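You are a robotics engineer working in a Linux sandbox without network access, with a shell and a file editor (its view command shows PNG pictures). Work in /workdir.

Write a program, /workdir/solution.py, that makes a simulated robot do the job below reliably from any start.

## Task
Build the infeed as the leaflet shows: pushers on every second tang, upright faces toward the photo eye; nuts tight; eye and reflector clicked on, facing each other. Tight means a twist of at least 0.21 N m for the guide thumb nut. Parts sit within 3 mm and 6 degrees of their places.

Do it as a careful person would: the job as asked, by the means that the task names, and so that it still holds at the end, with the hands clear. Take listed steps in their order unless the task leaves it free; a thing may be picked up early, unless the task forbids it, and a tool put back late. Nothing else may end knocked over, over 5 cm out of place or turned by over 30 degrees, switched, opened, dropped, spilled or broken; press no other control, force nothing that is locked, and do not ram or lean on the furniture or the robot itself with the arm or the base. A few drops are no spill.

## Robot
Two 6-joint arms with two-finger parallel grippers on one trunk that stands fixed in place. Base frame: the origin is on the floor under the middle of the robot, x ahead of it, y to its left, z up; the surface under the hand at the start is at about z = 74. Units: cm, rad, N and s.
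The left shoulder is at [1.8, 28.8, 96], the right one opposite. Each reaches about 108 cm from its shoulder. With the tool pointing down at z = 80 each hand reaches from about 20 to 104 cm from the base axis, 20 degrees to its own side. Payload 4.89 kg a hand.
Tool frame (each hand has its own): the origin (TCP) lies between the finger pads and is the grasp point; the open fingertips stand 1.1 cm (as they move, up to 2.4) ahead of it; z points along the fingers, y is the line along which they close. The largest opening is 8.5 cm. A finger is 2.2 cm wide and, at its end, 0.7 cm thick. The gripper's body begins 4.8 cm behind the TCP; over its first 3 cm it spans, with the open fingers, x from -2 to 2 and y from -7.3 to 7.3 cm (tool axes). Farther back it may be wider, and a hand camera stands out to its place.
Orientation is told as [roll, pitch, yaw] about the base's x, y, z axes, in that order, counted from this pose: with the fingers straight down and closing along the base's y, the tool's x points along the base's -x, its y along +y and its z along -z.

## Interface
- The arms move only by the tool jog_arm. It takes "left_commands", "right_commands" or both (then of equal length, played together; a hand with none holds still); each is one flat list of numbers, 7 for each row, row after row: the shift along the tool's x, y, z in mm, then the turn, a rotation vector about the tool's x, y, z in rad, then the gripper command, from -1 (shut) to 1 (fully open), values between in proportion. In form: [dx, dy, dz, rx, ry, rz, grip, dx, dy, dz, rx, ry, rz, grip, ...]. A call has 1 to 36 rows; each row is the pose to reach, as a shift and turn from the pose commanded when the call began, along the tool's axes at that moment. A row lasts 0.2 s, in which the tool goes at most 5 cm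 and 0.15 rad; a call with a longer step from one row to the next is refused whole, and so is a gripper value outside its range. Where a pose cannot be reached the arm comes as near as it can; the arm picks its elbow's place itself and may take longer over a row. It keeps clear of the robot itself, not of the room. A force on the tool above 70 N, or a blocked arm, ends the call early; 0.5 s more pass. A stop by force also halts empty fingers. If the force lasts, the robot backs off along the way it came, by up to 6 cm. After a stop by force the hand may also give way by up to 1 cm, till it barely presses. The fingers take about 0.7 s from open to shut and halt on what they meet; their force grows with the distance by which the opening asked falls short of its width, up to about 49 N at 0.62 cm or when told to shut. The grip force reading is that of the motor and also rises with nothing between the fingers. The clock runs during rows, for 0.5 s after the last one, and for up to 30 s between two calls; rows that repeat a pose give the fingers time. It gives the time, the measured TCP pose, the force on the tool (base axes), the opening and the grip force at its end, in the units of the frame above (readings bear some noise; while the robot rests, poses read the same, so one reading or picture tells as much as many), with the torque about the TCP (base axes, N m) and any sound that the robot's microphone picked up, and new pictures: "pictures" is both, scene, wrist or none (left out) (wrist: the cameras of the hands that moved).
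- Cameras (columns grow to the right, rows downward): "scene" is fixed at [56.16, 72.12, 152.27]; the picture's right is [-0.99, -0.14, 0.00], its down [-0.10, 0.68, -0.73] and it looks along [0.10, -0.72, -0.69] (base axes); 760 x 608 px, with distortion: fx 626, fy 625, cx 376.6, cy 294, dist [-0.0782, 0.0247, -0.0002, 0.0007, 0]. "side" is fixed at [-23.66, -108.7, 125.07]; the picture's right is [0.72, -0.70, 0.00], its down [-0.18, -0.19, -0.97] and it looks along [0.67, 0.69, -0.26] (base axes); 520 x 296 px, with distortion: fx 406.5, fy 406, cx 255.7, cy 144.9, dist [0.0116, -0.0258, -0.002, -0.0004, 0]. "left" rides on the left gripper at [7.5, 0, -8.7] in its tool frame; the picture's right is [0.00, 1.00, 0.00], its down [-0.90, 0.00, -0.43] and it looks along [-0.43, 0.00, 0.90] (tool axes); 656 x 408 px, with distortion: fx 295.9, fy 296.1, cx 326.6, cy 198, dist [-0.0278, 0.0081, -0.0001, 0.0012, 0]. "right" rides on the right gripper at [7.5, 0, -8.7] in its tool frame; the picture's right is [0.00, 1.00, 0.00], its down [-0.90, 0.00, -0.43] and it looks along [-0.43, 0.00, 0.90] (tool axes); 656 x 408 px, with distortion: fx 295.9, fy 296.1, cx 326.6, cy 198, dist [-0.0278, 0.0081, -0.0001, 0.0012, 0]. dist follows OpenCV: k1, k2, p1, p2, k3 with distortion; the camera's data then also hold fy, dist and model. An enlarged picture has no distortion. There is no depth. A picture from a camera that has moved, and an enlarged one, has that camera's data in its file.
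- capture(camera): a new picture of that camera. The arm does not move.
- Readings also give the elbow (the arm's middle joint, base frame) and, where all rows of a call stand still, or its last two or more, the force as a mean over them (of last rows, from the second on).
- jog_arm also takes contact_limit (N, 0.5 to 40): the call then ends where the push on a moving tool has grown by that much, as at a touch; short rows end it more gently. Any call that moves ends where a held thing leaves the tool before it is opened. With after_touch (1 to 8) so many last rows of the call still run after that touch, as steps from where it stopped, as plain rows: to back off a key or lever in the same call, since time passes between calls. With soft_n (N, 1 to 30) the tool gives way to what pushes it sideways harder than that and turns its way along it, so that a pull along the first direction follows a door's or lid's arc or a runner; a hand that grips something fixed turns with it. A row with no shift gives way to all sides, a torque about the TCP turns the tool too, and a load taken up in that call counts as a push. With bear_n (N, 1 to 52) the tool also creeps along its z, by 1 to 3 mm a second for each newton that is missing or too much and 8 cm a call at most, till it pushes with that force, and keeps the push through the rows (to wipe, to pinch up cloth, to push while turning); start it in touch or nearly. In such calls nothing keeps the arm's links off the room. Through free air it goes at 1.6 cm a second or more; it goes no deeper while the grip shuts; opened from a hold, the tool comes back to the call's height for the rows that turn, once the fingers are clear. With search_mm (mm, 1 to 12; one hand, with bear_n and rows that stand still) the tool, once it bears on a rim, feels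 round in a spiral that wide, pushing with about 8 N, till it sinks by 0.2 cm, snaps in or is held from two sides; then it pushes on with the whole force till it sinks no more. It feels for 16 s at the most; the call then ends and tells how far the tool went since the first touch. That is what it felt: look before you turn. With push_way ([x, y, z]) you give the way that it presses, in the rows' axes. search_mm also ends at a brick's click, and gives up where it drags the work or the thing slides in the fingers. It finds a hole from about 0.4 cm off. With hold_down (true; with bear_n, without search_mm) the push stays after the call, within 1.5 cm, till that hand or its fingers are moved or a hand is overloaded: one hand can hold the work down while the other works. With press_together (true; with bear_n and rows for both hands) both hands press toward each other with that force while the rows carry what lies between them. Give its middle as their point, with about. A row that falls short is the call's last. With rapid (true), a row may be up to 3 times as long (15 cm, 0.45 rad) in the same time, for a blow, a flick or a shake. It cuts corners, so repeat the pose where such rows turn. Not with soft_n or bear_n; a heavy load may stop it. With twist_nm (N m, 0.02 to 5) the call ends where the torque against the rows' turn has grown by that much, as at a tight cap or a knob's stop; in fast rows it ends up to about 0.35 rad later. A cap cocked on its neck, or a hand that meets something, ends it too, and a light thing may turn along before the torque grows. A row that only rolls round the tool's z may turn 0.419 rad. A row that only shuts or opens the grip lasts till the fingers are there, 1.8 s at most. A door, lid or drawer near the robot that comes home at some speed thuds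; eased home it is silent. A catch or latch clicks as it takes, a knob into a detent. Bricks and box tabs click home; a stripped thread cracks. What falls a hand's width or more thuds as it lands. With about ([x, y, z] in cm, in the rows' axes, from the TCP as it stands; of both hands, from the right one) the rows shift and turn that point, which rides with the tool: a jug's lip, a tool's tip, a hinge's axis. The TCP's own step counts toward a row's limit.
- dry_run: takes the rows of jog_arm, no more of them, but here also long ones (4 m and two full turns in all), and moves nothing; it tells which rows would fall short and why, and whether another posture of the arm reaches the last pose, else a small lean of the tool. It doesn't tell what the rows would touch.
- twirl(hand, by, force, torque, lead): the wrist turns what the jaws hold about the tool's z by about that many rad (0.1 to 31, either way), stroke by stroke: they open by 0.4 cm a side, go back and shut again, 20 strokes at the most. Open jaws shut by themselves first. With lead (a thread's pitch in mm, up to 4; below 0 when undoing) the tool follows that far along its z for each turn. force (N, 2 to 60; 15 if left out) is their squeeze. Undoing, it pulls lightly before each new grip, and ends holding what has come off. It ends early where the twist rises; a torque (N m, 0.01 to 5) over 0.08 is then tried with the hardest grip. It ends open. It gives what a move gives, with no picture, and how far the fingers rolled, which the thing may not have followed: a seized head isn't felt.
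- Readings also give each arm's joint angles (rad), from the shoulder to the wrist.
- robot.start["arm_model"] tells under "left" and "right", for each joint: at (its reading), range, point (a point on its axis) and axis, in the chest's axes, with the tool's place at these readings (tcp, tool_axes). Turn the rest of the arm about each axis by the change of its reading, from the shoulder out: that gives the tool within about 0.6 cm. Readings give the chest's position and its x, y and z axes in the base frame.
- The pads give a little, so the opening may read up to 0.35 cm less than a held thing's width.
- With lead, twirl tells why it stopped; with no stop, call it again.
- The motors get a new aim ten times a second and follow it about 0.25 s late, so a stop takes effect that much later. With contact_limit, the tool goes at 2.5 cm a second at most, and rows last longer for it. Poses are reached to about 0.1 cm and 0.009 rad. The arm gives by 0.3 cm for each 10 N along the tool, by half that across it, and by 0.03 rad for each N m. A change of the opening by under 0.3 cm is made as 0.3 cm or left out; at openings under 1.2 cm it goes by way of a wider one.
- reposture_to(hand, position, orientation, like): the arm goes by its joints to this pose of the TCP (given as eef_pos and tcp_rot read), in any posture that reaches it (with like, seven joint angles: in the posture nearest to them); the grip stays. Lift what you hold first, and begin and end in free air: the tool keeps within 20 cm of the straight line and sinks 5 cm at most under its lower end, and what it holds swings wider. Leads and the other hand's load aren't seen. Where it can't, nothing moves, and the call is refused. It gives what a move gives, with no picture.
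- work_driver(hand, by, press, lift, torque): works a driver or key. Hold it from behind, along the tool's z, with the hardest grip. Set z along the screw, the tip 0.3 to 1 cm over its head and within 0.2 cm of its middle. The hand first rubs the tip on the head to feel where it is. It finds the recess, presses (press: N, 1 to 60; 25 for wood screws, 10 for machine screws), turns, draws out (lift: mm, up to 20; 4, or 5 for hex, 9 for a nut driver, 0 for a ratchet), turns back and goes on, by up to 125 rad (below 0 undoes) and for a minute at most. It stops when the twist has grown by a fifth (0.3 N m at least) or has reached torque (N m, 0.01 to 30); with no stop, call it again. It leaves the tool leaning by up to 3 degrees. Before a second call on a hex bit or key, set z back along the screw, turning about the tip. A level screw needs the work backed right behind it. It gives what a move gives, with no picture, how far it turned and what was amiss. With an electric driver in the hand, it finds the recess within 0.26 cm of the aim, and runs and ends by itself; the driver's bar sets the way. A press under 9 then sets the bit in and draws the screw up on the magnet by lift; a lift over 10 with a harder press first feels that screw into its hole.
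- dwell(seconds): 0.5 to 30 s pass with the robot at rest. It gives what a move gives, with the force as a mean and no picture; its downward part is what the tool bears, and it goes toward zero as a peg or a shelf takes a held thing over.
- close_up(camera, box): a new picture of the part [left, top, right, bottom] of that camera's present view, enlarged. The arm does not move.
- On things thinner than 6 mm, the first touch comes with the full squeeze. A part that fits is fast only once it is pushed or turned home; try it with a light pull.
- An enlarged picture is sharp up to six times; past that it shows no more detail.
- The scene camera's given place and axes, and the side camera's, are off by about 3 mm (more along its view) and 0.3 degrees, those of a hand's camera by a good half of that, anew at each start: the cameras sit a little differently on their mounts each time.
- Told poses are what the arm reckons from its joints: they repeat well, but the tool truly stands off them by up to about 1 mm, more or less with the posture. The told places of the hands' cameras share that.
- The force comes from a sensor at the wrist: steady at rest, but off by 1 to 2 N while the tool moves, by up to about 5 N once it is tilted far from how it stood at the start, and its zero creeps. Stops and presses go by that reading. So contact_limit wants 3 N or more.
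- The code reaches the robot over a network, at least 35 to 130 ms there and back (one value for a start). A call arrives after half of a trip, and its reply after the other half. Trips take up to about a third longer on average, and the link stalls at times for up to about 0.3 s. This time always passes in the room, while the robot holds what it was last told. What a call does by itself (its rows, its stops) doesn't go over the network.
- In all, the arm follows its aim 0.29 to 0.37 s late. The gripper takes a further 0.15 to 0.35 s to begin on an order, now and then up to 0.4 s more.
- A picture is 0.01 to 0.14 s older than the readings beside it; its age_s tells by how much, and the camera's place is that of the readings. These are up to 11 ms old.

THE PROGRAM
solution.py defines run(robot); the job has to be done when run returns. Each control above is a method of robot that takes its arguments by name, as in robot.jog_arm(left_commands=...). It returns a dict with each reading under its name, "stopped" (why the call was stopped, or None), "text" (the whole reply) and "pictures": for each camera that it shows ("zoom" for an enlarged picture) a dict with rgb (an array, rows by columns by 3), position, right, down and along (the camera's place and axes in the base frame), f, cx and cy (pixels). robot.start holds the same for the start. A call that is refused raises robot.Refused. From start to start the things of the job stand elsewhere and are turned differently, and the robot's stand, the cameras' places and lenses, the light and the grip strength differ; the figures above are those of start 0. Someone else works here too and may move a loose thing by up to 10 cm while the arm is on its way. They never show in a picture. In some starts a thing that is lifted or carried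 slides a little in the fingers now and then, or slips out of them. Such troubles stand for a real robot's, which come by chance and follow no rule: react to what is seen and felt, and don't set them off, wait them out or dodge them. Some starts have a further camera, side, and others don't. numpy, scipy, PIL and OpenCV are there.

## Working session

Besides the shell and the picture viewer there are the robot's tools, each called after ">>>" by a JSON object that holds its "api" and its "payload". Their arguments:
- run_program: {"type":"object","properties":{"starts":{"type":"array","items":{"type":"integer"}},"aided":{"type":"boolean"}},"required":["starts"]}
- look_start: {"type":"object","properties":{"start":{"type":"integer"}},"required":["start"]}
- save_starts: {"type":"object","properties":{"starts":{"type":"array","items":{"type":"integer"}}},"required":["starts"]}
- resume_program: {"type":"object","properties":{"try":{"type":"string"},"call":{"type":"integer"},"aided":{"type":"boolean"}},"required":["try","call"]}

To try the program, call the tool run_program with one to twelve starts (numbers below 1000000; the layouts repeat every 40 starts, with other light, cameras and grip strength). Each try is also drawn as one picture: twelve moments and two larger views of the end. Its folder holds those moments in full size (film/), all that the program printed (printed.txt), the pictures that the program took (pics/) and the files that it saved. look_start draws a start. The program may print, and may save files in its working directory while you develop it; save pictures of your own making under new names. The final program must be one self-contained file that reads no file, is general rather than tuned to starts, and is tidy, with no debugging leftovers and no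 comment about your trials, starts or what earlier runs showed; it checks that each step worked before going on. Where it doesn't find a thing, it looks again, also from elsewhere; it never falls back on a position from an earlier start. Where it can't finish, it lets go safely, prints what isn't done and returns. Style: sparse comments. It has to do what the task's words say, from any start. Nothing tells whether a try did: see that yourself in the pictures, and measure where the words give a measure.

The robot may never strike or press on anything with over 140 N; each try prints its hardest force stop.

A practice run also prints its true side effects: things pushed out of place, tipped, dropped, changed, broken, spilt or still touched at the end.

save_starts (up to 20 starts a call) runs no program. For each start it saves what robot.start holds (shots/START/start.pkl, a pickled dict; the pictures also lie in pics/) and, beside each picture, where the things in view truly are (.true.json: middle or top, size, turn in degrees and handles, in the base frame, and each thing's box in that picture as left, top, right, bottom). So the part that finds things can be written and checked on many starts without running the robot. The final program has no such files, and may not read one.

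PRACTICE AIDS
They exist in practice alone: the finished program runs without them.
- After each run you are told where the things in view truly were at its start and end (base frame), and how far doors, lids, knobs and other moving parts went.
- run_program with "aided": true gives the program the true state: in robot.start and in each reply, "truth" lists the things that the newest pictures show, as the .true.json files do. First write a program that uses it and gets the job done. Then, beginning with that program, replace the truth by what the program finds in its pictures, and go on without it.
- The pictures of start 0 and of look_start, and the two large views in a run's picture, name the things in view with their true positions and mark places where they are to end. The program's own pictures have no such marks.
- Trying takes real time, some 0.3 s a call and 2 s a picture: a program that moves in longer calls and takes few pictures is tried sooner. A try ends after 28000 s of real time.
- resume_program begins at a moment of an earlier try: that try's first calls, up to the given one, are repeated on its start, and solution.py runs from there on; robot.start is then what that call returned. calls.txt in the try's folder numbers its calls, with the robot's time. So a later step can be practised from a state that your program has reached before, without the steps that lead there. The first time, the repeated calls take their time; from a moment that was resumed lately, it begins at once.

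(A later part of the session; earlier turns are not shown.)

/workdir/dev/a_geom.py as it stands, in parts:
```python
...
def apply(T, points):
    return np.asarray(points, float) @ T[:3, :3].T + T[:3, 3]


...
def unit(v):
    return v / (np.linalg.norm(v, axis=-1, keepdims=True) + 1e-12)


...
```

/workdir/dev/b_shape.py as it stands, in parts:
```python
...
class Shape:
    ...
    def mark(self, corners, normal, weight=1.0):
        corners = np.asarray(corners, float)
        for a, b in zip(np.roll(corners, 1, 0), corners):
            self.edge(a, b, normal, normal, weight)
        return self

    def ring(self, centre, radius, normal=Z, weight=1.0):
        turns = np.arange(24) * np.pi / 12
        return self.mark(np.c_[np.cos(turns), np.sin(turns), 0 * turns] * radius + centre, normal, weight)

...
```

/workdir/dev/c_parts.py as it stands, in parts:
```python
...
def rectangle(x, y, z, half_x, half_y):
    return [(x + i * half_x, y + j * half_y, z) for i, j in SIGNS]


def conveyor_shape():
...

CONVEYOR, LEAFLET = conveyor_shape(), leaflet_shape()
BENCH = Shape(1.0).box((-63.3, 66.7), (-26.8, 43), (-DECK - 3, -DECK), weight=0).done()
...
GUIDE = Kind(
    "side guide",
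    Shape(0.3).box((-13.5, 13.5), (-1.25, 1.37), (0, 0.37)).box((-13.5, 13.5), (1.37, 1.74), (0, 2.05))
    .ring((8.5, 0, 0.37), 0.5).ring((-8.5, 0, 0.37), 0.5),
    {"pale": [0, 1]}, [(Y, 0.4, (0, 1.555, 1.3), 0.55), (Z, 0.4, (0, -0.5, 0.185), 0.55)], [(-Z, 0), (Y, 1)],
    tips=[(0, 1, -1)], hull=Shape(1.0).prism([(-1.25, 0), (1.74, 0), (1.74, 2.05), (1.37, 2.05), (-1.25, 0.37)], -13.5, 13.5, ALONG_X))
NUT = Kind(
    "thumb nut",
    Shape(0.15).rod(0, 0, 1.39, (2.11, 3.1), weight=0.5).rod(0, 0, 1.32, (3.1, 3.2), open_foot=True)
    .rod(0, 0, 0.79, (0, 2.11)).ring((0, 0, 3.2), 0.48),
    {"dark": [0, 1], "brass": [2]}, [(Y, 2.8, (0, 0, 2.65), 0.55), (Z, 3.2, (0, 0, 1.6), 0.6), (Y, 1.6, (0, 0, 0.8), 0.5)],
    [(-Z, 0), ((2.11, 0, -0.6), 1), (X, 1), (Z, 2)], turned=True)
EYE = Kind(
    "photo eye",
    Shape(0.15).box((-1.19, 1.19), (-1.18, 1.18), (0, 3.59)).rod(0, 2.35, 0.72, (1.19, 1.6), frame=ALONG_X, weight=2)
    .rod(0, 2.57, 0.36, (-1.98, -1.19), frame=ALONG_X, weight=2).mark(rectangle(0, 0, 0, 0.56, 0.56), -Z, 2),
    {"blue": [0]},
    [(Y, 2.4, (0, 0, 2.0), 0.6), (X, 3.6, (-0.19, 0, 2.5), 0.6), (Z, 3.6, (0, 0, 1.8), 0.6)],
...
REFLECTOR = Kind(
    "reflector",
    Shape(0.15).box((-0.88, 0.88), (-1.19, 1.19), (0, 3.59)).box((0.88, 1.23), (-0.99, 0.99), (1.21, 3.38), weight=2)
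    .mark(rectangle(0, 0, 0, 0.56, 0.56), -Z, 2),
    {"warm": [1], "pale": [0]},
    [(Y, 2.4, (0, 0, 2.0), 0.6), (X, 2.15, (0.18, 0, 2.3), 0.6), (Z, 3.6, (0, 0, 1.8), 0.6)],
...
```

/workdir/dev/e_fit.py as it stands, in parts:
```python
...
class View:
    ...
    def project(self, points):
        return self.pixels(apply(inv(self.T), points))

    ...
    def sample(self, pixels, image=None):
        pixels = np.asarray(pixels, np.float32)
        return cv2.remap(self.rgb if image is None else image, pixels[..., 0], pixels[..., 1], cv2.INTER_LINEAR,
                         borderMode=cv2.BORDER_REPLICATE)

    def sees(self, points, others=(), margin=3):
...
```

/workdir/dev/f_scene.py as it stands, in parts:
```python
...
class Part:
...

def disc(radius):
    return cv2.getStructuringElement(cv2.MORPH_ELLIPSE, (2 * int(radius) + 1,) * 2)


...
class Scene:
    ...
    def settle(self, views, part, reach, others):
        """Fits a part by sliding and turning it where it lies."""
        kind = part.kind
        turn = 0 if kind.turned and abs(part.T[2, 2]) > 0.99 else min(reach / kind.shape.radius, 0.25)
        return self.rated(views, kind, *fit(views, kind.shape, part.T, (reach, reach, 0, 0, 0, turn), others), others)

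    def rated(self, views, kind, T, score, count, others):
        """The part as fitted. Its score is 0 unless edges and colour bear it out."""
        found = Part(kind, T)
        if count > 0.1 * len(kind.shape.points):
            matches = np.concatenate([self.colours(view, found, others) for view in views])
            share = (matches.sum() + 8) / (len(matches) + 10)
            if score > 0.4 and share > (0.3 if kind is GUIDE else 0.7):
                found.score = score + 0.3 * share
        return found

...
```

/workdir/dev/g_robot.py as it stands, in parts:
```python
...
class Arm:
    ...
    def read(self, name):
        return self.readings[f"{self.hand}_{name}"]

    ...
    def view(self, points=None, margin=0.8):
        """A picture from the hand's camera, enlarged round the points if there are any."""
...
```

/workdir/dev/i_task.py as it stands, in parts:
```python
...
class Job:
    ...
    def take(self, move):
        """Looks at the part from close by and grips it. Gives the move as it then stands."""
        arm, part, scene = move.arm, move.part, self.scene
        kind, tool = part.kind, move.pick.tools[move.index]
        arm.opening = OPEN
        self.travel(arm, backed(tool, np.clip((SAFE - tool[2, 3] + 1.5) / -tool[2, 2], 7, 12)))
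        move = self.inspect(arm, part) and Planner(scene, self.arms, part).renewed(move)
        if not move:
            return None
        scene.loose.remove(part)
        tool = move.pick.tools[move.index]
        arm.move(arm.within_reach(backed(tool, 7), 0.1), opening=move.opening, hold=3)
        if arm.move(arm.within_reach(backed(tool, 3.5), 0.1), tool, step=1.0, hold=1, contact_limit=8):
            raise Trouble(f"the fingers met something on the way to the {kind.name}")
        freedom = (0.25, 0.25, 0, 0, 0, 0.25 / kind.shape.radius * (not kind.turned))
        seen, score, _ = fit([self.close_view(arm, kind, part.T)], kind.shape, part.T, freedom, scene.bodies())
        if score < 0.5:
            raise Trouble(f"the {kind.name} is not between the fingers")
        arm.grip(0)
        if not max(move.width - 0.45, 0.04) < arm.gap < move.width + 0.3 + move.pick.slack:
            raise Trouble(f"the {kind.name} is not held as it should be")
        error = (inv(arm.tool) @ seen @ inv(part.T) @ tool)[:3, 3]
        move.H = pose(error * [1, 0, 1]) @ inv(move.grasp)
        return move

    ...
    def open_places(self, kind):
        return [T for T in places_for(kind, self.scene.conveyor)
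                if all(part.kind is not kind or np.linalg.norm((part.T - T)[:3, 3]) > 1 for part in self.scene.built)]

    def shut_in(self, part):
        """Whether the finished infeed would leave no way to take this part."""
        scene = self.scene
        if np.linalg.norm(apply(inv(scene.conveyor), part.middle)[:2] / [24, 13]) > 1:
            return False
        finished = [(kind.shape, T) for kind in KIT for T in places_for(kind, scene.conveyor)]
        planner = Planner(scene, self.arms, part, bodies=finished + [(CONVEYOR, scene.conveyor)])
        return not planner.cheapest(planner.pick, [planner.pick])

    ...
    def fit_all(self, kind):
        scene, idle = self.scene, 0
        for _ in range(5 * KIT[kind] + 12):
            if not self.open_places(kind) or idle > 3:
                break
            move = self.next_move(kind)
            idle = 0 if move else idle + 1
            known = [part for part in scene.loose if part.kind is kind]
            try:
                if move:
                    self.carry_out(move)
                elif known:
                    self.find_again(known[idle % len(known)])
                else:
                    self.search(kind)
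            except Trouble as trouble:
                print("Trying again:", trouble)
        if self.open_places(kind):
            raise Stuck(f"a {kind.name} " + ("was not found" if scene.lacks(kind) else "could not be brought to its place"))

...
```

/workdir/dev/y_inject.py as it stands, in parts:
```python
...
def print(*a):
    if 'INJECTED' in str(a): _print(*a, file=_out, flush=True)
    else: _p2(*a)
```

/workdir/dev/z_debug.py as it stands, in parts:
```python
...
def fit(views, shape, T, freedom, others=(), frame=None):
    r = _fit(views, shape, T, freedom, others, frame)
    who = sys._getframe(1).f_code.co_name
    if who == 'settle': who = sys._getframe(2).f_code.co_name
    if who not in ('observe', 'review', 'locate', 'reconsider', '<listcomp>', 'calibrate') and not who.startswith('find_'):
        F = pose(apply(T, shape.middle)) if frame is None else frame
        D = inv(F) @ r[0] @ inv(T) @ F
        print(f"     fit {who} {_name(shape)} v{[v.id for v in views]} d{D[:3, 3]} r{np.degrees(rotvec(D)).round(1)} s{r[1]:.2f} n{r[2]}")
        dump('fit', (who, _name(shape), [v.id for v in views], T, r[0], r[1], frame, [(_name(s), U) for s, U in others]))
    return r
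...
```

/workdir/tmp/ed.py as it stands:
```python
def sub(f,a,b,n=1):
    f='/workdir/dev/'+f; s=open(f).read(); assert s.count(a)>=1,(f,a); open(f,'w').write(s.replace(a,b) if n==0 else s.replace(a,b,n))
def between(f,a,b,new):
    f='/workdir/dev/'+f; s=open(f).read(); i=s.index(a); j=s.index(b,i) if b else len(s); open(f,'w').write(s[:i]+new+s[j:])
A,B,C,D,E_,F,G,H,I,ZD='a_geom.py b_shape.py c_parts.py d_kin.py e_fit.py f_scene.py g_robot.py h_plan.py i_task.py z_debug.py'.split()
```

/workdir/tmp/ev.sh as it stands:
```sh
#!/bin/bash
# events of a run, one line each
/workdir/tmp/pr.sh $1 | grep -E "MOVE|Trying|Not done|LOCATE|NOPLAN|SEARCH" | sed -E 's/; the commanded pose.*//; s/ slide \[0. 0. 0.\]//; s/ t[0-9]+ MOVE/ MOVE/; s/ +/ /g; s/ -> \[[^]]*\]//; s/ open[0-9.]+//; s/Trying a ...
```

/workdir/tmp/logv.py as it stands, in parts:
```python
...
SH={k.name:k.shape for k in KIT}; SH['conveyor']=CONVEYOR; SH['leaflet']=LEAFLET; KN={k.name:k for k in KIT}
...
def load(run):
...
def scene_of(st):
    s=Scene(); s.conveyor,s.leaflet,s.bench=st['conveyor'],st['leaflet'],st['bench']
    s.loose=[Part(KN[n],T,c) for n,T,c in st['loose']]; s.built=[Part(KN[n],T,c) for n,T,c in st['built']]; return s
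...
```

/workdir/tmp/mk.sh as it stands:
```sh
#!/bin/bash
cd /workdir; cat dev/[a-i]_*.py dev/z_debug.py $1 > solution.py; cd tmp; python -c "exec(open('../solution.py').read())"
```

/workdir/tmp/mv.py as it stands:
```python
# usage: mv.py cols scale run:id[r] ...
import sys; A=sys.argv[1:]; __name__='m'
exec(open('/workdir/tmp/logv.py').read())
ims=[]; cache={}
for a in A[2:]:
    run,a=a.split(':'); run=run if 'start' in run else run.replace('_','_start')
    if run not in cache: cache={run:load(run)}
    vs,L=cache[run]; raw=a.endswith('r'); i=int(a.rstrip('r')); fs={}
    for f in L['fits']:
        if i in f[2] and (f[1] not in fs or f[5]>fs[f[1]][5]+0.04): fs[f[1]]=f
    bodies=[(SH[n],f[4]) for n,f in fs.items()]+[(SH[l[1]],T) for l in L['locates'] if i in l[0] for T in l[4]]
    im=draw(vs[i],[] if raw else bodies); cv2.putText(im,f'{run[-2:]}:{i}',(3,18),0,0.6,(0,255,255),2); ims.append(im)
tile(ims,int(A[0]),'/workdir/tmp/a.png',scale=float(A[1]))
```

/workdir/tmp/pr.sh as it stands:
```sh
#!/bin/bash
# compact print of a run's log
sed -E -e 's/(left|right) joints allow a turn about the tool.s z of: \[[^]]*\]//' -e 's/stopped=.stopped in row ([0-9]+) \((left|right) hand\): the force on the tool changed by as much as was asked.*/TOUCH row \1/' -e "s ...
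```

View /workdir/tmp/a.png

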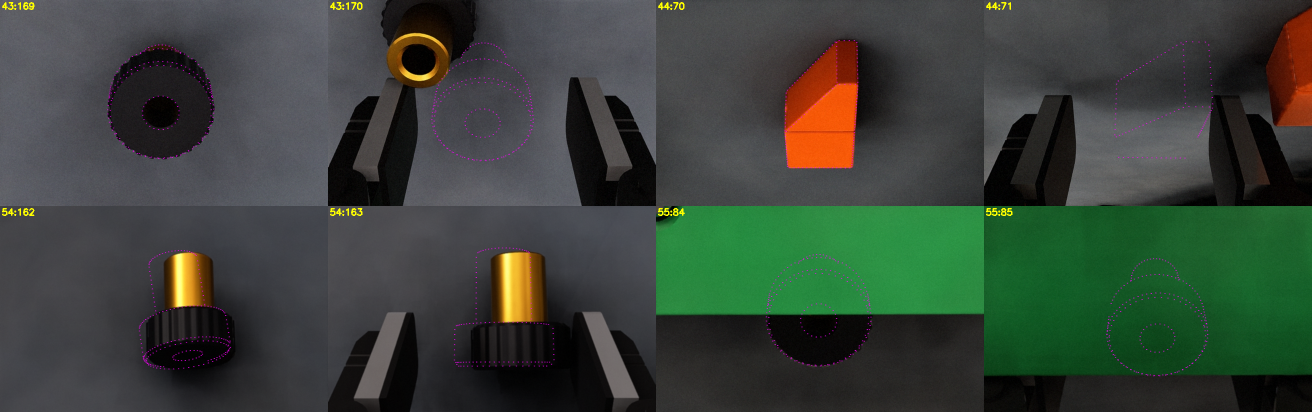

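```bash
cd /workdir/tmp && ./pr.sh 016_start54 | sed -n '/MOVE thumb/,$p' | grep -E "MOVE|Trying|LOCATE|RECOVER|NOPLAN|SEARCH" | sed -E 's/ +/ /g; s/slide.*//; s/conveyor.*//' | cut -c1-140 | head -60; echo; ./ev.sh 016_start44 | sed -n '/INJECTED side/,$p' | grep -v SEARCH | head -50
```

```text
#433 t830 MOVE thumb nut left [82.3 5.41 75.6 ] s1.00 -> [77.48 5.16 79.96] final w2.8 open4.4 lean 0,0 
#453 t888 MOVE thumb nut left [ 51.38 -18.57 75.6 ] s1.11 -> [57.19 -4.97 75.39] staging w1.6 open3.2 lean 45,45 
#467 t923 MOVE thumb nut right [57.99 -6.35 75.39] s1.04 -> [60.97 20.65 74. ] staging w2.8 open4.4 lean 37,53 
Trying again: the thumb nut is not between the fingers
 #474 RECOVER tcp [59.13 -8.15 76.89] 
 #477 SEARCH thumb nut from view 164
 #485 LOCATE thumb nut v[164, 165, 166, 167] 4s [58.73 -6. 75.39] down [ 1. 0. -0.] s0.87
 #499 LOCATE thumb nut v[170, 171, 172, 173] 6s
 #505 LOCATE thumb nut v[170, 174, 175, 176] 7s
 #514 LOCATE thumb nut v[177, 178, 179, 180] 6s
 #529 LOCATE thumb nut v[183, 184, 185, 186] 5s
#550 NOPLAN thumb nut 0s
 #550 SEARCH thumb nut from view 194
 #559 LOCATE thumb nut v[194, 195, 196, 197] 4s [58.72 -5.99 75.39] down [ 1. -0. -0.] s0.85
 #565 LOCATE thumb nut v[194, 198, 199, 200] 6s
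 #580 LOCATE thumb nut v[203, 204, 205, 206] 6s
 #589 LOCATE thumb nut v[207, 208, 209, 210] 4s
 #602 LOCATE thumb nut v[212, 213, 214, 215] 5s
 #608 LOCATE thumb nut v[212, 216, 217, 218] 4s
 #616 LOCATE thumb nut v[219, 220, 221, 222] 6s
#636 t1241 MOVE thumb nut right [58.69 -5.9 75.39] s1.02 -> [60.97 20.65 74. ] staging w2.8 open3.4 lean 37,53 
#650 t1266 MOVE thumb nut right [60.97 20.65 75.6 ] s0.89 -> [70.48 5.15 79.96] final w2.8 open4.4 lean 0,0 
#668 NOPLAN thumb nut 0s
 #668 SEARCH thumb nut from view 239
 #682 LOCATE thumb nut v[241, 242, 243, 244] 6s
 #690 LOCATE thumb nut v[245, 246, 247, 248] 7s
 #698 LOCATE thumb nut v[249, 250, 251, 252] 7s
#727 NOPLAN thumb nut 0s
 #727 SEARCH thumb nut from view 263
 #736 LOCATE thumb nut v[263, 264, 265, 266] 6s
 #742 LOCATE thumb nut v[263, 267, 268, 269] 7s
 #755 LOCATE thumb nut v[271, 272, 273, 274] 6s
 #764 LOCATE thumb nut v[275, 276, 277, 278] 6s
 #778 LOCATE thumb nut v[281, 282, 283, 284] 5s
 #784 LOCATE thumb nut v[281, 285, 286, 287] 4s
 #794 LOCATE thumb nut v[288, 289, 290, 291] 4s
 #800 LOCATE thumb nut v[288, 292, 293, 294] 6s
#820 NOPLAN thumb nut 0s
 #820 SEARCH thumb nut from view 302
 #829 LOCATE thumb nut v[302, 303, 304, 305] 6s
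 #840 LOCATE thumb nut v[307, 308, 309, 310] 6s
 #851 LOCATE thumb nut v[312, 313, 314, 315] 7s
#880 NOPLAN thumb nut 0s
 #880 SEARCH thumb nut from view 326
 #889 LOCATE thumb nut v[326, 327, 328, 329] 7s
 #895 LOCATE thumb nut v[326, 330, 331, 332] 6s
 #908 LOCATE thumb nut v[334, 335, 336, 337] 6s
 #917 LOCATE thumb nut v[338, 339, 340, 341] 6s
 #931 LOCATE thumb nut v[344, 345, 346, 347] 5s
 #937 LOCATE thumb nut v[344, 348, 349, 350] 4s
 #947 LOCATE thumb nut v[351, 352, 353, 354] 4s

  ! INJECTED side guide row 6 of 17
 #343 LOCATE side guide v[118, 119, 120, 121] 8s [78.44 -40.94 75.74] down [0. 0.68 -0.73] s1.04
 #349 LOCATE photo eye v[118, 122, 123, 124] 6s [68.46 -46.68 75.18] down [0. 1. -0.] s0.99
 #355 LOCATE reflector v[118, 125, 126, 127] 2s [84.89 -36.45 75.06] down [-1. 0. -0.] s1.08
#355 MOVE side guide right [68.31 -27.15 75.03] s1.07 final w0.4 lean 0,0 cost 0.3
#372 MOVE side guide right [78.44 -40.94 75.74] s1.04 final w0.4 lean 46,18 cost 7.1
  ! the fingers met something on the way to the side guide
 #387 LOCATE side guide v[135, 136, 137, 138] 10s [78.42 -40.96 75.69] down [-0. 0.69 -0.72] s0.95
#387 MOVE side guide right [78.42 -40.96 75.69] s0.95 final w0.4 lean 46,18 cost 7.2
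  ! INJECTED side guide row 7 of 14
 #408 LOCATE side guide v[141, 142, 143, 144] 8s [85.34 -27.29 74.19] down [0.01 -0.52 0.85] s0.82
 #414 LOCATE reflector v[141, 145, 146, 147] 2s [86.41 -37. 75.06] down [-1. 0. -0.] s1.08
#414 MOVE reflector right [86.41 -37. 75.06] s1.08 staging w2.4 lean 37,52 cost 7.6
  ! INJECTED reflector row 12 of 20
 #447 LOCATE reflector v[155, 156, 157, 158] 3s
 #453 LOCATE reflector v[155, 159, 160, 161] 4s
 #471 LOCATE reflector v[165, 166, 167, 168] 3s
 #477 LOCATE reflector v[165, 169, 170, 171] 4s
 #495 LOCATE reflector v[175, 176, 177, 178] 4s
 #501 LOCATE reflector v[175, 179, 180, 181] 3s
 #513 LOCATE reflector v[183, 184, 185, 186] 4s
 #519 LOCATE reflector v[183, 187, 188, 189] 4s
#519 MOVE thumb nut right [85.65 -11.45 75.6 ] s1.12 staging w2.8 lean 0,0 cost 3.3
  ! INJECTED thumb nut row 12 of 15
 #542 LOCATE thumb nut v[193, 194, 195, 196] 2s [57.45 23.22 75.6 ] down [0. -0. 1.] s1.07
#542 NOPLAN side guide 0s [85.66 -27.7 74.19] down [0.01 -0.52 0.85]
 #551 LOCATE side guide v[197, 198, 199, 200] 9s [84.92 -27.18 75.23] down [-0. -0.16 -0.99] s0.79
#551 MOVE side guide right [84.92 -27.18 75.23] s0.79 final w0.4 lean 9,0 cost 0.9
  ! the side guide is no longer where it was
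 #562 LOCATE side guide v[202, 203, 204, 205] 9s [84.88 -27.16 75.33] down [-0. -0.15 -0.99] s0.78
#562 MOVE side guide right [84.88 -27.16 75.33] s0.78 final w0.4 lean 9,0 cost 1.2
  ! the side guide is no longer where it was
 #573 LOCATE side guide v[207, 208, 209, 210] 8s
 #581 LOCATE side guide v[211, 212, 213, 214] 8s
 #592 LOCATE side guide v[216, 217, 218, 219] 9s
 #600 LOCATE side guide v[220, 221, 222, 223] 10s
 #606 LOCATE reflector v[220, 224, 225, 226] 4s
 #615 LOCATE reflector v[227, 228, 229, 230] 4s
 #621 LOCATE reflector v[227, 231, 232, 233] 2s [60.87 -65.12 75.06] down [-1. 0. -0.] s1.05
#648 NOPLAN side guide 0s
 #657 LOCATE side guide v[243, 244, 245, 246] 10s
 #665 LOCATE side guide v[247, 248, 249, 250] 8s
 #671 LOCATE side guide v[247, 251, 252, 253] 6s
 #692 LOCATE side guide v[258, 259, 260, 261] 9s [84.56 -26.93 75.62] down [-0. -0.51 -0.86] s0.81
#692 MOVE side guide right [84.56 -26.93 75.62] s0.81 final w0.4 lean 31,0 cost 3.1
  ! the side guide is not held as it should be
 #711 LOCATE side guide v[264, 265, 266, 267] 8s
 #719 LOCATE side guide v[268, 269, 270, 271] 9s
 #754 LOCATE side guide v[281, 282, 283, 284] 6s
#762 NOPLAN side guide 0s
```

```bash
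cd /workdir/tmp && ./pr.sh 016_start54 | sed '/MOVE thumb/,$d' | grep -E "MOVE|Trying|LOCATE|RECOVER|NOPLAN" | sed -E 's/ +/ /g; s/slide.*//; s/conveyor.*//; s/ open.*//' | cut -c1-130 | sed -n '/MOVE wear/,$p'; cat > t11.py <<'EOF'
import sys; __name__='m'
exec(open('/workdir/tmp/logv.py').read())
vs,L=load('016_start54'); last=None
for n,st in L['states'].items():
    s=' '.join(str(apply(T,NUT.shape.middle).round(0)[:2])+f"{T[2,2]:.1f}" for k,T,c in sorted(st['loose'],key=lambda p:p[1][0,3]) if k=='thumb nut')
    if s!=last: print(n,s)
    last=s
EOF
python t11.py
```

```text
#222 t409 MOVE wear strip left [71.57 19.61 74.59] s1.03 -> [77.49 -3.34 78.4 ] final w4.8
Trying again: INJECTED wear strip row 2 of 15
 #232 RECOVER tcp [72.19 17.3 87.88] 
 #243 LOCATE wear strip v[84, 85, 86, 87] 8s [71.67 19.95 74.46] down [ 0. -0.01 -1. ] s0.96
#243 t447 MOVE wear strip left [63.94 38.12 74.59] s0.89 -> [77.49 -3.34 78.4 ] final w4.8
Trying again: the wear strip did not come up freely
 #250 RECOVER tcp [64.4 38.53 78.83] 
 #261 LOCATE wear strip v[90, 91, 92, 93] 8s [64.4 38.5 74.59] down [-0. -0. -1.] s0.97
#261 t483 MOVE wear strip left [64.4 38.5 74.59] s0.97 -> [77.49 -3.34 78.4 ] final w4.8
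#286 t527 MOVE wear strip left [71.67 19.95 74.46] s0.96 -> [70.49 -3.35 78.4 ] final w4.8
Trying again: INJECTED wear strip row 14 of 18
 #295 RECOVER tcp [70.49 -2.48 88. ] 
 #307 LOCATE wear strip v[106, 107, 108, 109] 9s [59.77 3.97 74.59] down [-0. -0. -1.] s0.94
#307 t568 MOVE wear strip left [59.77 3.97 74.59] s0.94 -> [70.49 -3.35 78.4 ] final w4.8
#325 t598 MOVE side guide right [ 67.48 -39.52 75.03] s1.05 -> [77.49 -3.34 79.59] final w0.4
Trying again: INJECTED side guide row 5 of 14
 #335 RECOVER tcp [ 70.88 -22.71 88.86] 
 #346 LOCATE side guide v[118, 119, 120, 121] 9s [ 69.21 -30.24 76.87] down [-0.09 0.97 -0.21] s0.86
 #352 LOCATE thumb nut v[118, 122, 123, 124] 5s [ 51.3 -18.52 75.6 ] down [ 0. -0. 1.] s0.91
#352 t668 MOVE side guide right [ 69.11 -28.24 75.03] s1.04 -> [61.1 20.44 74. ] staging w0.4
Trying again: the side guide did not come up freely
 #359 RECOVER tcp [ 64.98 -26.96 80.17] 
 #370 LOCATE side guide v[127, 128, 129, 130] 8s [ 69. -28.22 75.03] down [-0. -0. -1.] s0.98
 #376 LOCATE side guide v[127, 131, 132, 133] 8s [ 70.95 -34.5 75.03] down [-0. -0. -1.] s0.95
#376 t727 MOVE side guide right [ 69. -28.22 75.03] s0.98 -> [77.49 -3.34 79.59] final w0.4
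#393 t755 MOVE side guide right [ 70.96 -34.52 75.03] s0.97 -> [70.49 -3.35 79.59] final w0.4
Trying again: INJECTED side guide row 8 of 25
 #403 RECOVER tcp [ 70.91 -26.67 88.66] 
 #415 LOCATE side guide v[142, 143, 144, 145] 8s [ 74.58 -31.51 75.03] down [-0. -0. -1.] s0.99
#415 t795 MOVE side guide right [ 74.58 -31.51 75.03] s0.99 -> [70.49 -3.35 79.59] final w0.4
33 [52. -8.]1.0 [ 57. -11.]1.0 [61.  7.]1.0 [82.  5.]1.0
307 [ 57. -11.]1.0 [82.  5.]1.0
325 [82.  5.]1.0
352 [ 51. -19.]-1.0 [82.  5.]1.0
453 [ 51. -19.]-1.0
467 [58. -6.]0.0
477 
636 [59. -6.]0.0
650 [61. 21.]1.0
668 
```

```bash
cd /workdir/tmp && python mv.py 3 0.66 016_44:141 016_44:142 016_44:143 016_44:198r 016_44:199 016_44:200
```

```text
(no output)
```

View /workdir/tmp/a.png

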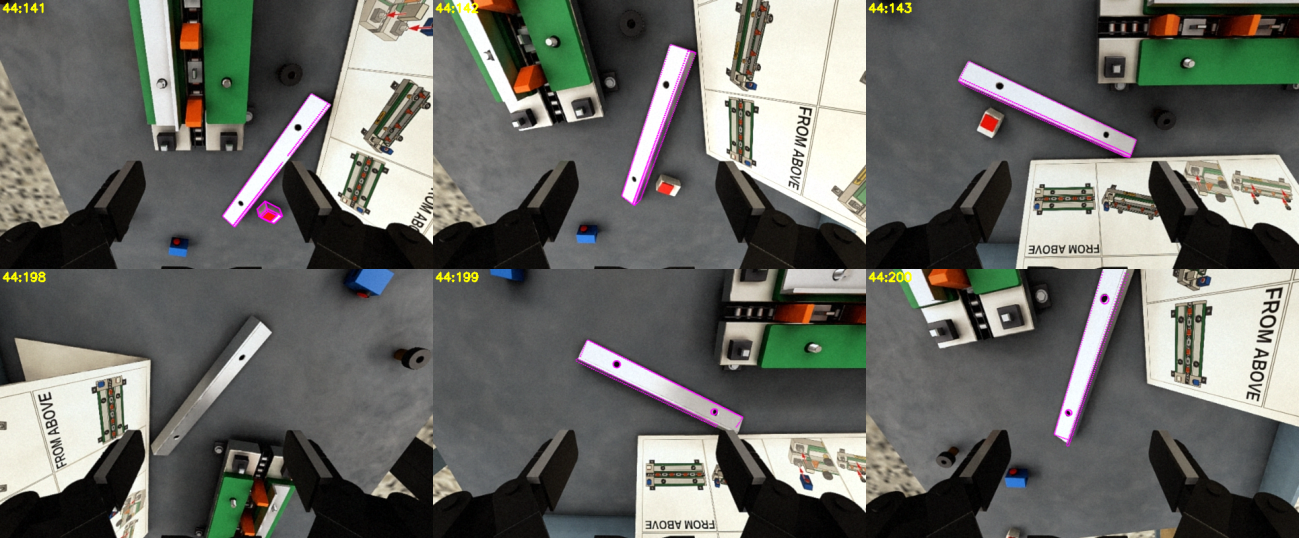

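```bash
cd /workdir/tmp && cat > e1.py <<'EOF'
exec(open('/workdir/tmp/ed.py').read())
sub(C,'''(Z, 0.4, (0, -0.5, 0.185), 0.55)], [(-Z, 0), (Y, 1)],
    tips=[(0, 1, -1)], hull''','''(Z, 0.4, (0, -0.5, 0.185), 0.55)],
    [(-Z, 0), (Y, 1), ((0, -1.68, 2.62), 2)], tips=[(0, 1, -1)],
    hull''')
sub(C,'''.ring((8.5, 0, 0.37), 0.5).ring((-8.5, 0, 0.37), 0.5),''','''.ring((8.5, 0, 0.37), 0.5).ring((-8.5, 0, 0.37), 0.5).ring((8.5, 0, 0), 0.5, -Z).ring((-8.5, 0, 0), 0.5, -Z),''')
sub(C,'.mark(rectangle(0, 0, 0, 0.56, 0.56), -Z, 2)','.mark(SOCKET, -Z, 2)',0)
sub(C,'CONVEYOR, LEAFLET = conveyor_shape()','SOCKET = rectangle(0, 0, 0.13, 0.43, 0.43)\nCONVEYOR, LEAFLET = conveyor_shape()')
sub(F,'''            if score > 0.4 and share > (0.3 if kind is GUIDE else 0.7):
''','''            wrong_end = kind in (EYE, REFLECTOR) and any(socket_on_top(view, T, others) for view in views)
            if score > 0.4 and share > (0.3 if kind is GUIDE else 0.7) and not wrong_end:
''')
sub(F,'''def disc(radius):''','''def socket_on_top(view, T, others):
    """Whether the picture shows a hole in what would be the top of an eye or reflector at T."""
    points = apply(T, [(0, 0, 3.6), *rectangle(0, 0, 3.6, 0.7, 0.9)])
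    if unit(view.T[:3, 3] - points[0]) @ T[:3, 2] < 0.2 or not view.sees(points, others).all():
        return False
    middle, *rim = view.sample(view.project(points)[None])[0].sum(1)
    return middle < 0.7 * min(rim)


def disc(radius):''')
sub(I,'''    def shut_in(self, part):''','''    def count_in(self, kind):
        """Counts as built what is seen to sit on its place already."""
        marks = kind.shape.corners * (Z if kind.turned else 1)
        for part, T in itertools.product(list(self.scene.loose), self.open_places(kind)):
            if part.kind is kind and any(np.abs(apply(part.T - T @ twin, marks)).max() < 0.3 for twin in kind.twins):
                self.scene.loose.remove(part)
                self.scene.built.append(Part(kind, T, part.score))

    def shut_in(self, part):''')
sub(I,'''            if not self.open_places(kind) or idle > 3:''','''            self.count_in(kind)
            if not self.open_places(kind) or idle > 3:''')
sub(I,'''        freedom = (0.25, 0.25, 0, 0, 0, 0.25 / kind.shape.radius * (not kind.turned))''','''        freedom = (0.6, 0.6, 0, 0, 0, 0) if kind.turned else (0.25, 0.25, 0, 0, 0, 0.25 / kind.shape.radius)''')
sub(ZD,"if who == 'settle'","if who in ('settle', '<genexpr>')")
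EOF
python e1.py; ./mk.sh; cat > t12.py <<'EOF'
import sys,glob,collections; __name__='m'
exec(open('/workdir/tmp/logv.py').read())
for r in sorted(glob.glob('/workdir/runs/01[2456]_*')):
    run=r.split('/')[-1]
    if not os.path.exists(r+'/log.pkl'): continue
    vs,L=load(run); out=[]
    st=next(iter(L['states'].values())); sc=scene_of(st)
    for f in L['fits']:
        if f[0] not in('inspect','check_place','take') or f[1] not in('photo eye','reflector'): continue
        views=[vs[i] for i in f[2]]; others=[(SH[n],U) for n,U in f[7]]; k=KN[f[1]]
        p=sc.settle(views,Part(k,f[4]),0.2,others); e=fit(views,k.shape,p.T,(0.1,0.1,0,0,0,0),others)[1]
        hole=any(socket_on_top(v,f[4],others) for v in views)
        if f[0]=='inspect' or hole: out.append(f"{f[1][0]}{f[2][-1]}{'^' if f[4][2,2]>.9 else 'v' if f[4][2,2]<-.9 else '-'}{f[5]:.2f}>{e:.2f}{'HOLE' if hole else ''}")
    print(run[2:],*out)
EOF
python t12.py
```

```text
2_start1 p107-0.80>0.80 p110^0.75>0.75 r118-0.89>0.89 r121^0.90>0.90
2_start10 p125-0.80>0.80 p129-0.58>0.57 p131-0.80>0.80 p134^0.77>0.77 r142-0.89>0.88 r145-0.90>0.90 r148^0.91>0.90
2_start16 p122-0.86>0.85 p125-0.80>0.79 p129-0.81>0.81 p132^0.77>0.77 r140-0.86>0.86 r143^0.90>0.89
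2_start2 p110-0.80>0.80 p113^0.76>0.75 r121-0.89>0.89 r124^0.93>0.93
2_start27 p117-0.81>0.84 p120-0.79>0.79 p123^0.73>0.72 r131-0.89>0.89 r134^0.86>0.86
2_start7 p114-0.82>0.81 p117^0.77>0.77 r125-0.88>0.88 r128^0.91>0.90
4_start40 p750-0.83>0.83 p757-0.79>0.79
4_start42 p406-0.78>0.78 p419-0.79>0.79 p422^0.73>0.73 p429^0.75>0.75 p442^0.75>0.75 p449^0.78>0.77 p462^0.77>0.77 p469^0.72>0.72 p475^0.74>0.75 p481^0.74>0.75 p487^0.75>0.75 p493^0.70>0.70 p505^0.78>0.78 p512^0.77>0.77 p522^0.77>0.78 p529^0.78>0.77 p539^0.79>0.78 p546^0.76>0.76 p553^0.78>0.78 p560^0.77>0.77 p567^0.78>0.78 p574^0.78>0.77 p581^0.77>0.77 p588^0.78>0.77 p595^0.78>0.78 p602^0.77>0.76 p609^0.74>0.73 r611-0.78>0.80 r618^0.87>0.86
4_start45 p1209-0.76>0.76 r1380-0.89>0.89 r1387^0.86>0.85 r1397-0.88>0.88 r1414-0.85>0.85 r1417^0.88>0.89
4_start53 p527-0.77>0.77 p534^0.68>0.68 p541^0.73>0.73 r549-0.81>0.81 r556-0.76>0.76 r559^0.82>0.79 r566-0.81>0.82 r569^0.78>0.77
5_start50
5_start52 p113-0.74>0.74 p116^0.75>0.75 r124-0.83>0.83 r127^0.79>0.79
5_start57 p138-0.80>0.79 p141^0.73>0.73 r149-0.90>0.90 r152^0.88>0.88
5_start65 p112-0.83>0.83 p115^0.74>0.75 r123-0.87>0.85 r126^0.92>0.91
6_start43 p200-0.81>0.82 p207-0.78>0.78 p210-0.79>0.79 p213^0.66>0.66 r221-0.84>0.84 r228v0.71>0.84 r230^0.71>0.71HOLE r231^0.71>0.71HOLE r246v0.62>0.86 r248^0.61>0.61HOLE r250v0.70>0.84 r252^0.73>0.73HOLE r265^0.68>0.68HOLE r266^0.70>0.71HOLE r278^0.67>0.68HOLE r280v0.71>0.84 r282^0.74>0.75HOLE r283^0.72>0.72HOLE r295^0.68>0.68HOLE r296^0.70>0.70HOLE r311v0.63>0.80 r313^0.68>0.69HOLE r314^0.67>0.67HOLE r327v0.71>0.88 r330-0.82>0.81 r333^0.90>0.90
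6_start44 r149-0.87>0.89
6_start54
6_start55
```

```bash
cd /workdir && ls dev tmp runs | head -150 && wc -l dev/*.py solution.py && cat tmp/mk.sh tmp/ev.sh tmp/tro.sh tmp/pr.sh
```

```text
dev:
a_geom.py
b_shape.py
base0.py
c_parts.py
d_kin.py
e_fit.py
f_scene.py
g_robot.py
h_plan.py
i_task.py
x_explore.py
x_torque.py
y_inject.py
z_debug.py

runs:
002_start1
004_start0
005_start0
006_start0
007_start0
008_start16
008_start17
008_start19
008_start25
008_start27
008_start5
008_start6
008_start9
009_start13
009_start16
009_start17
009_start19
009_start25
009_start27
009_start32
009_start5
009_start6
009_start9
010_start0
011_start0
011_start13
011_start5
011_start6
012_start1
012_start10
012_start11
012_start16
012_start17
012_start19
012_start2
012_start25
012_start27
012_start7
012_start8
012_start9
013_start0
014_start40
014_start42
014_start45
014_start53
015_start50
015_start52
015_start57
015_start65
016_start43
016_start44
016_start54
016_start55

tmp:
a.png
b.png
c.png
cal.py
conv.pkl
convfit.pkl
convfit2.pkl
convrange.py
crop.py
d2.py
d3.py
det.py
dims.py
dims2.py
e1.py
ed.py
ev.py
ev.sh
g.py
g2.py
k.py
lay.png
leafm.png
lib.py
log.pkl
log.txt
logv.py
m0.png
m16.png
m24.png
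m32.png
m8.png
mc.pkl
mc.sh
mc_eval.py
mc_gen.py
mc_res0.pkl
mc_res1.pkl
mc_why.py
mk.sh
mont.py
mv.py
nutcases.pkl
nutfit.py
nutfit2.py
o1
o2
orth.py
ortho.py
plan.py
plot.py
pr.sh
run_survey.py
show.py
stat.py
t1.py
t10.py
t11.py
t12.py
t2.py
t3.py
t4.py
t5.py
t6.py
t7.py
t8.py
t9.py
tile.py
tr.py
tri.py
tro.sh
    82 dev/a_geom.py
    95 dev/b_shape.py
    48 dev/base0.py
   154 dev/c_parts.py
    43 dev/d_kin.py
   211 dev/e_fit.py
   437 dev/f_scene.py
   120 dev/g_robot.py
   255 dev/h_plan.py
   430 dev/i_task.py
    39 dev/x_explore.py
    20 dev/x_torque.py
    33 dev/y_inject.py
    85 dev/z_debug.py
  1912 solution.py
  3964 total
#!/bin/bash
cd /workdir; cat dev/[a-i]_*.py dev/z_debug.py $1 > solution.py; cd tmp; python -c "exec(open('../solution.py').read())"
#!/bin/bash
# events of a run, one line each
/workdir/tmp/pr.sh $1 | grep -E "MOVE|Trying|Not done|LOCATE|NOPLAN|SEARCH" | sed -E 's/; the commanded pose.*//; s/ slide \[0. 0. 0.\]//; s/ t[0-9]+ MOVE/ MOVE/; s/ +/ /g; s/ -> \[[^]]*\]//; s/ open[0-9.]+//; s/Trying again: /  ! /; s/\[ /[/g' | cut -c1-150
#!/bin/bash
# moves that had a trouble, in full
/workdir/tmp/pr.sh $1 | awk '/MOVE/{if(t)printf "%s",b; b="";t=0} {b=b $0 "\n"} /Trying|Not done|Trace/{t=1} END{if(t)printf "%s",b}' | sed -E 's/; the commanded pose.*//; s/ slide \[0. 0. 0.\]//; s/ +/ /g' | grep -v "twirl\|^LEFT\|TORQUE" | cut -c1-${2:-190}
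#!/bin/bash
# compact print of a run's log
sed -E -e 's/(left|right) joints allow a turn about the tool.s z of: \[[^]]*\]//' -e 's/stopped=.stopped in row ([0-9]+) \((left|right) hand\): the force on the tool changed by as much as was asked.*/TOUCH row \1/' -e "s/'push_way': \[[^]]*\]//" -e 's/([0-9]\.[0-9]{2})[0-9]{4,}/\1/g' /workdir/runs/$1/log.txt
```

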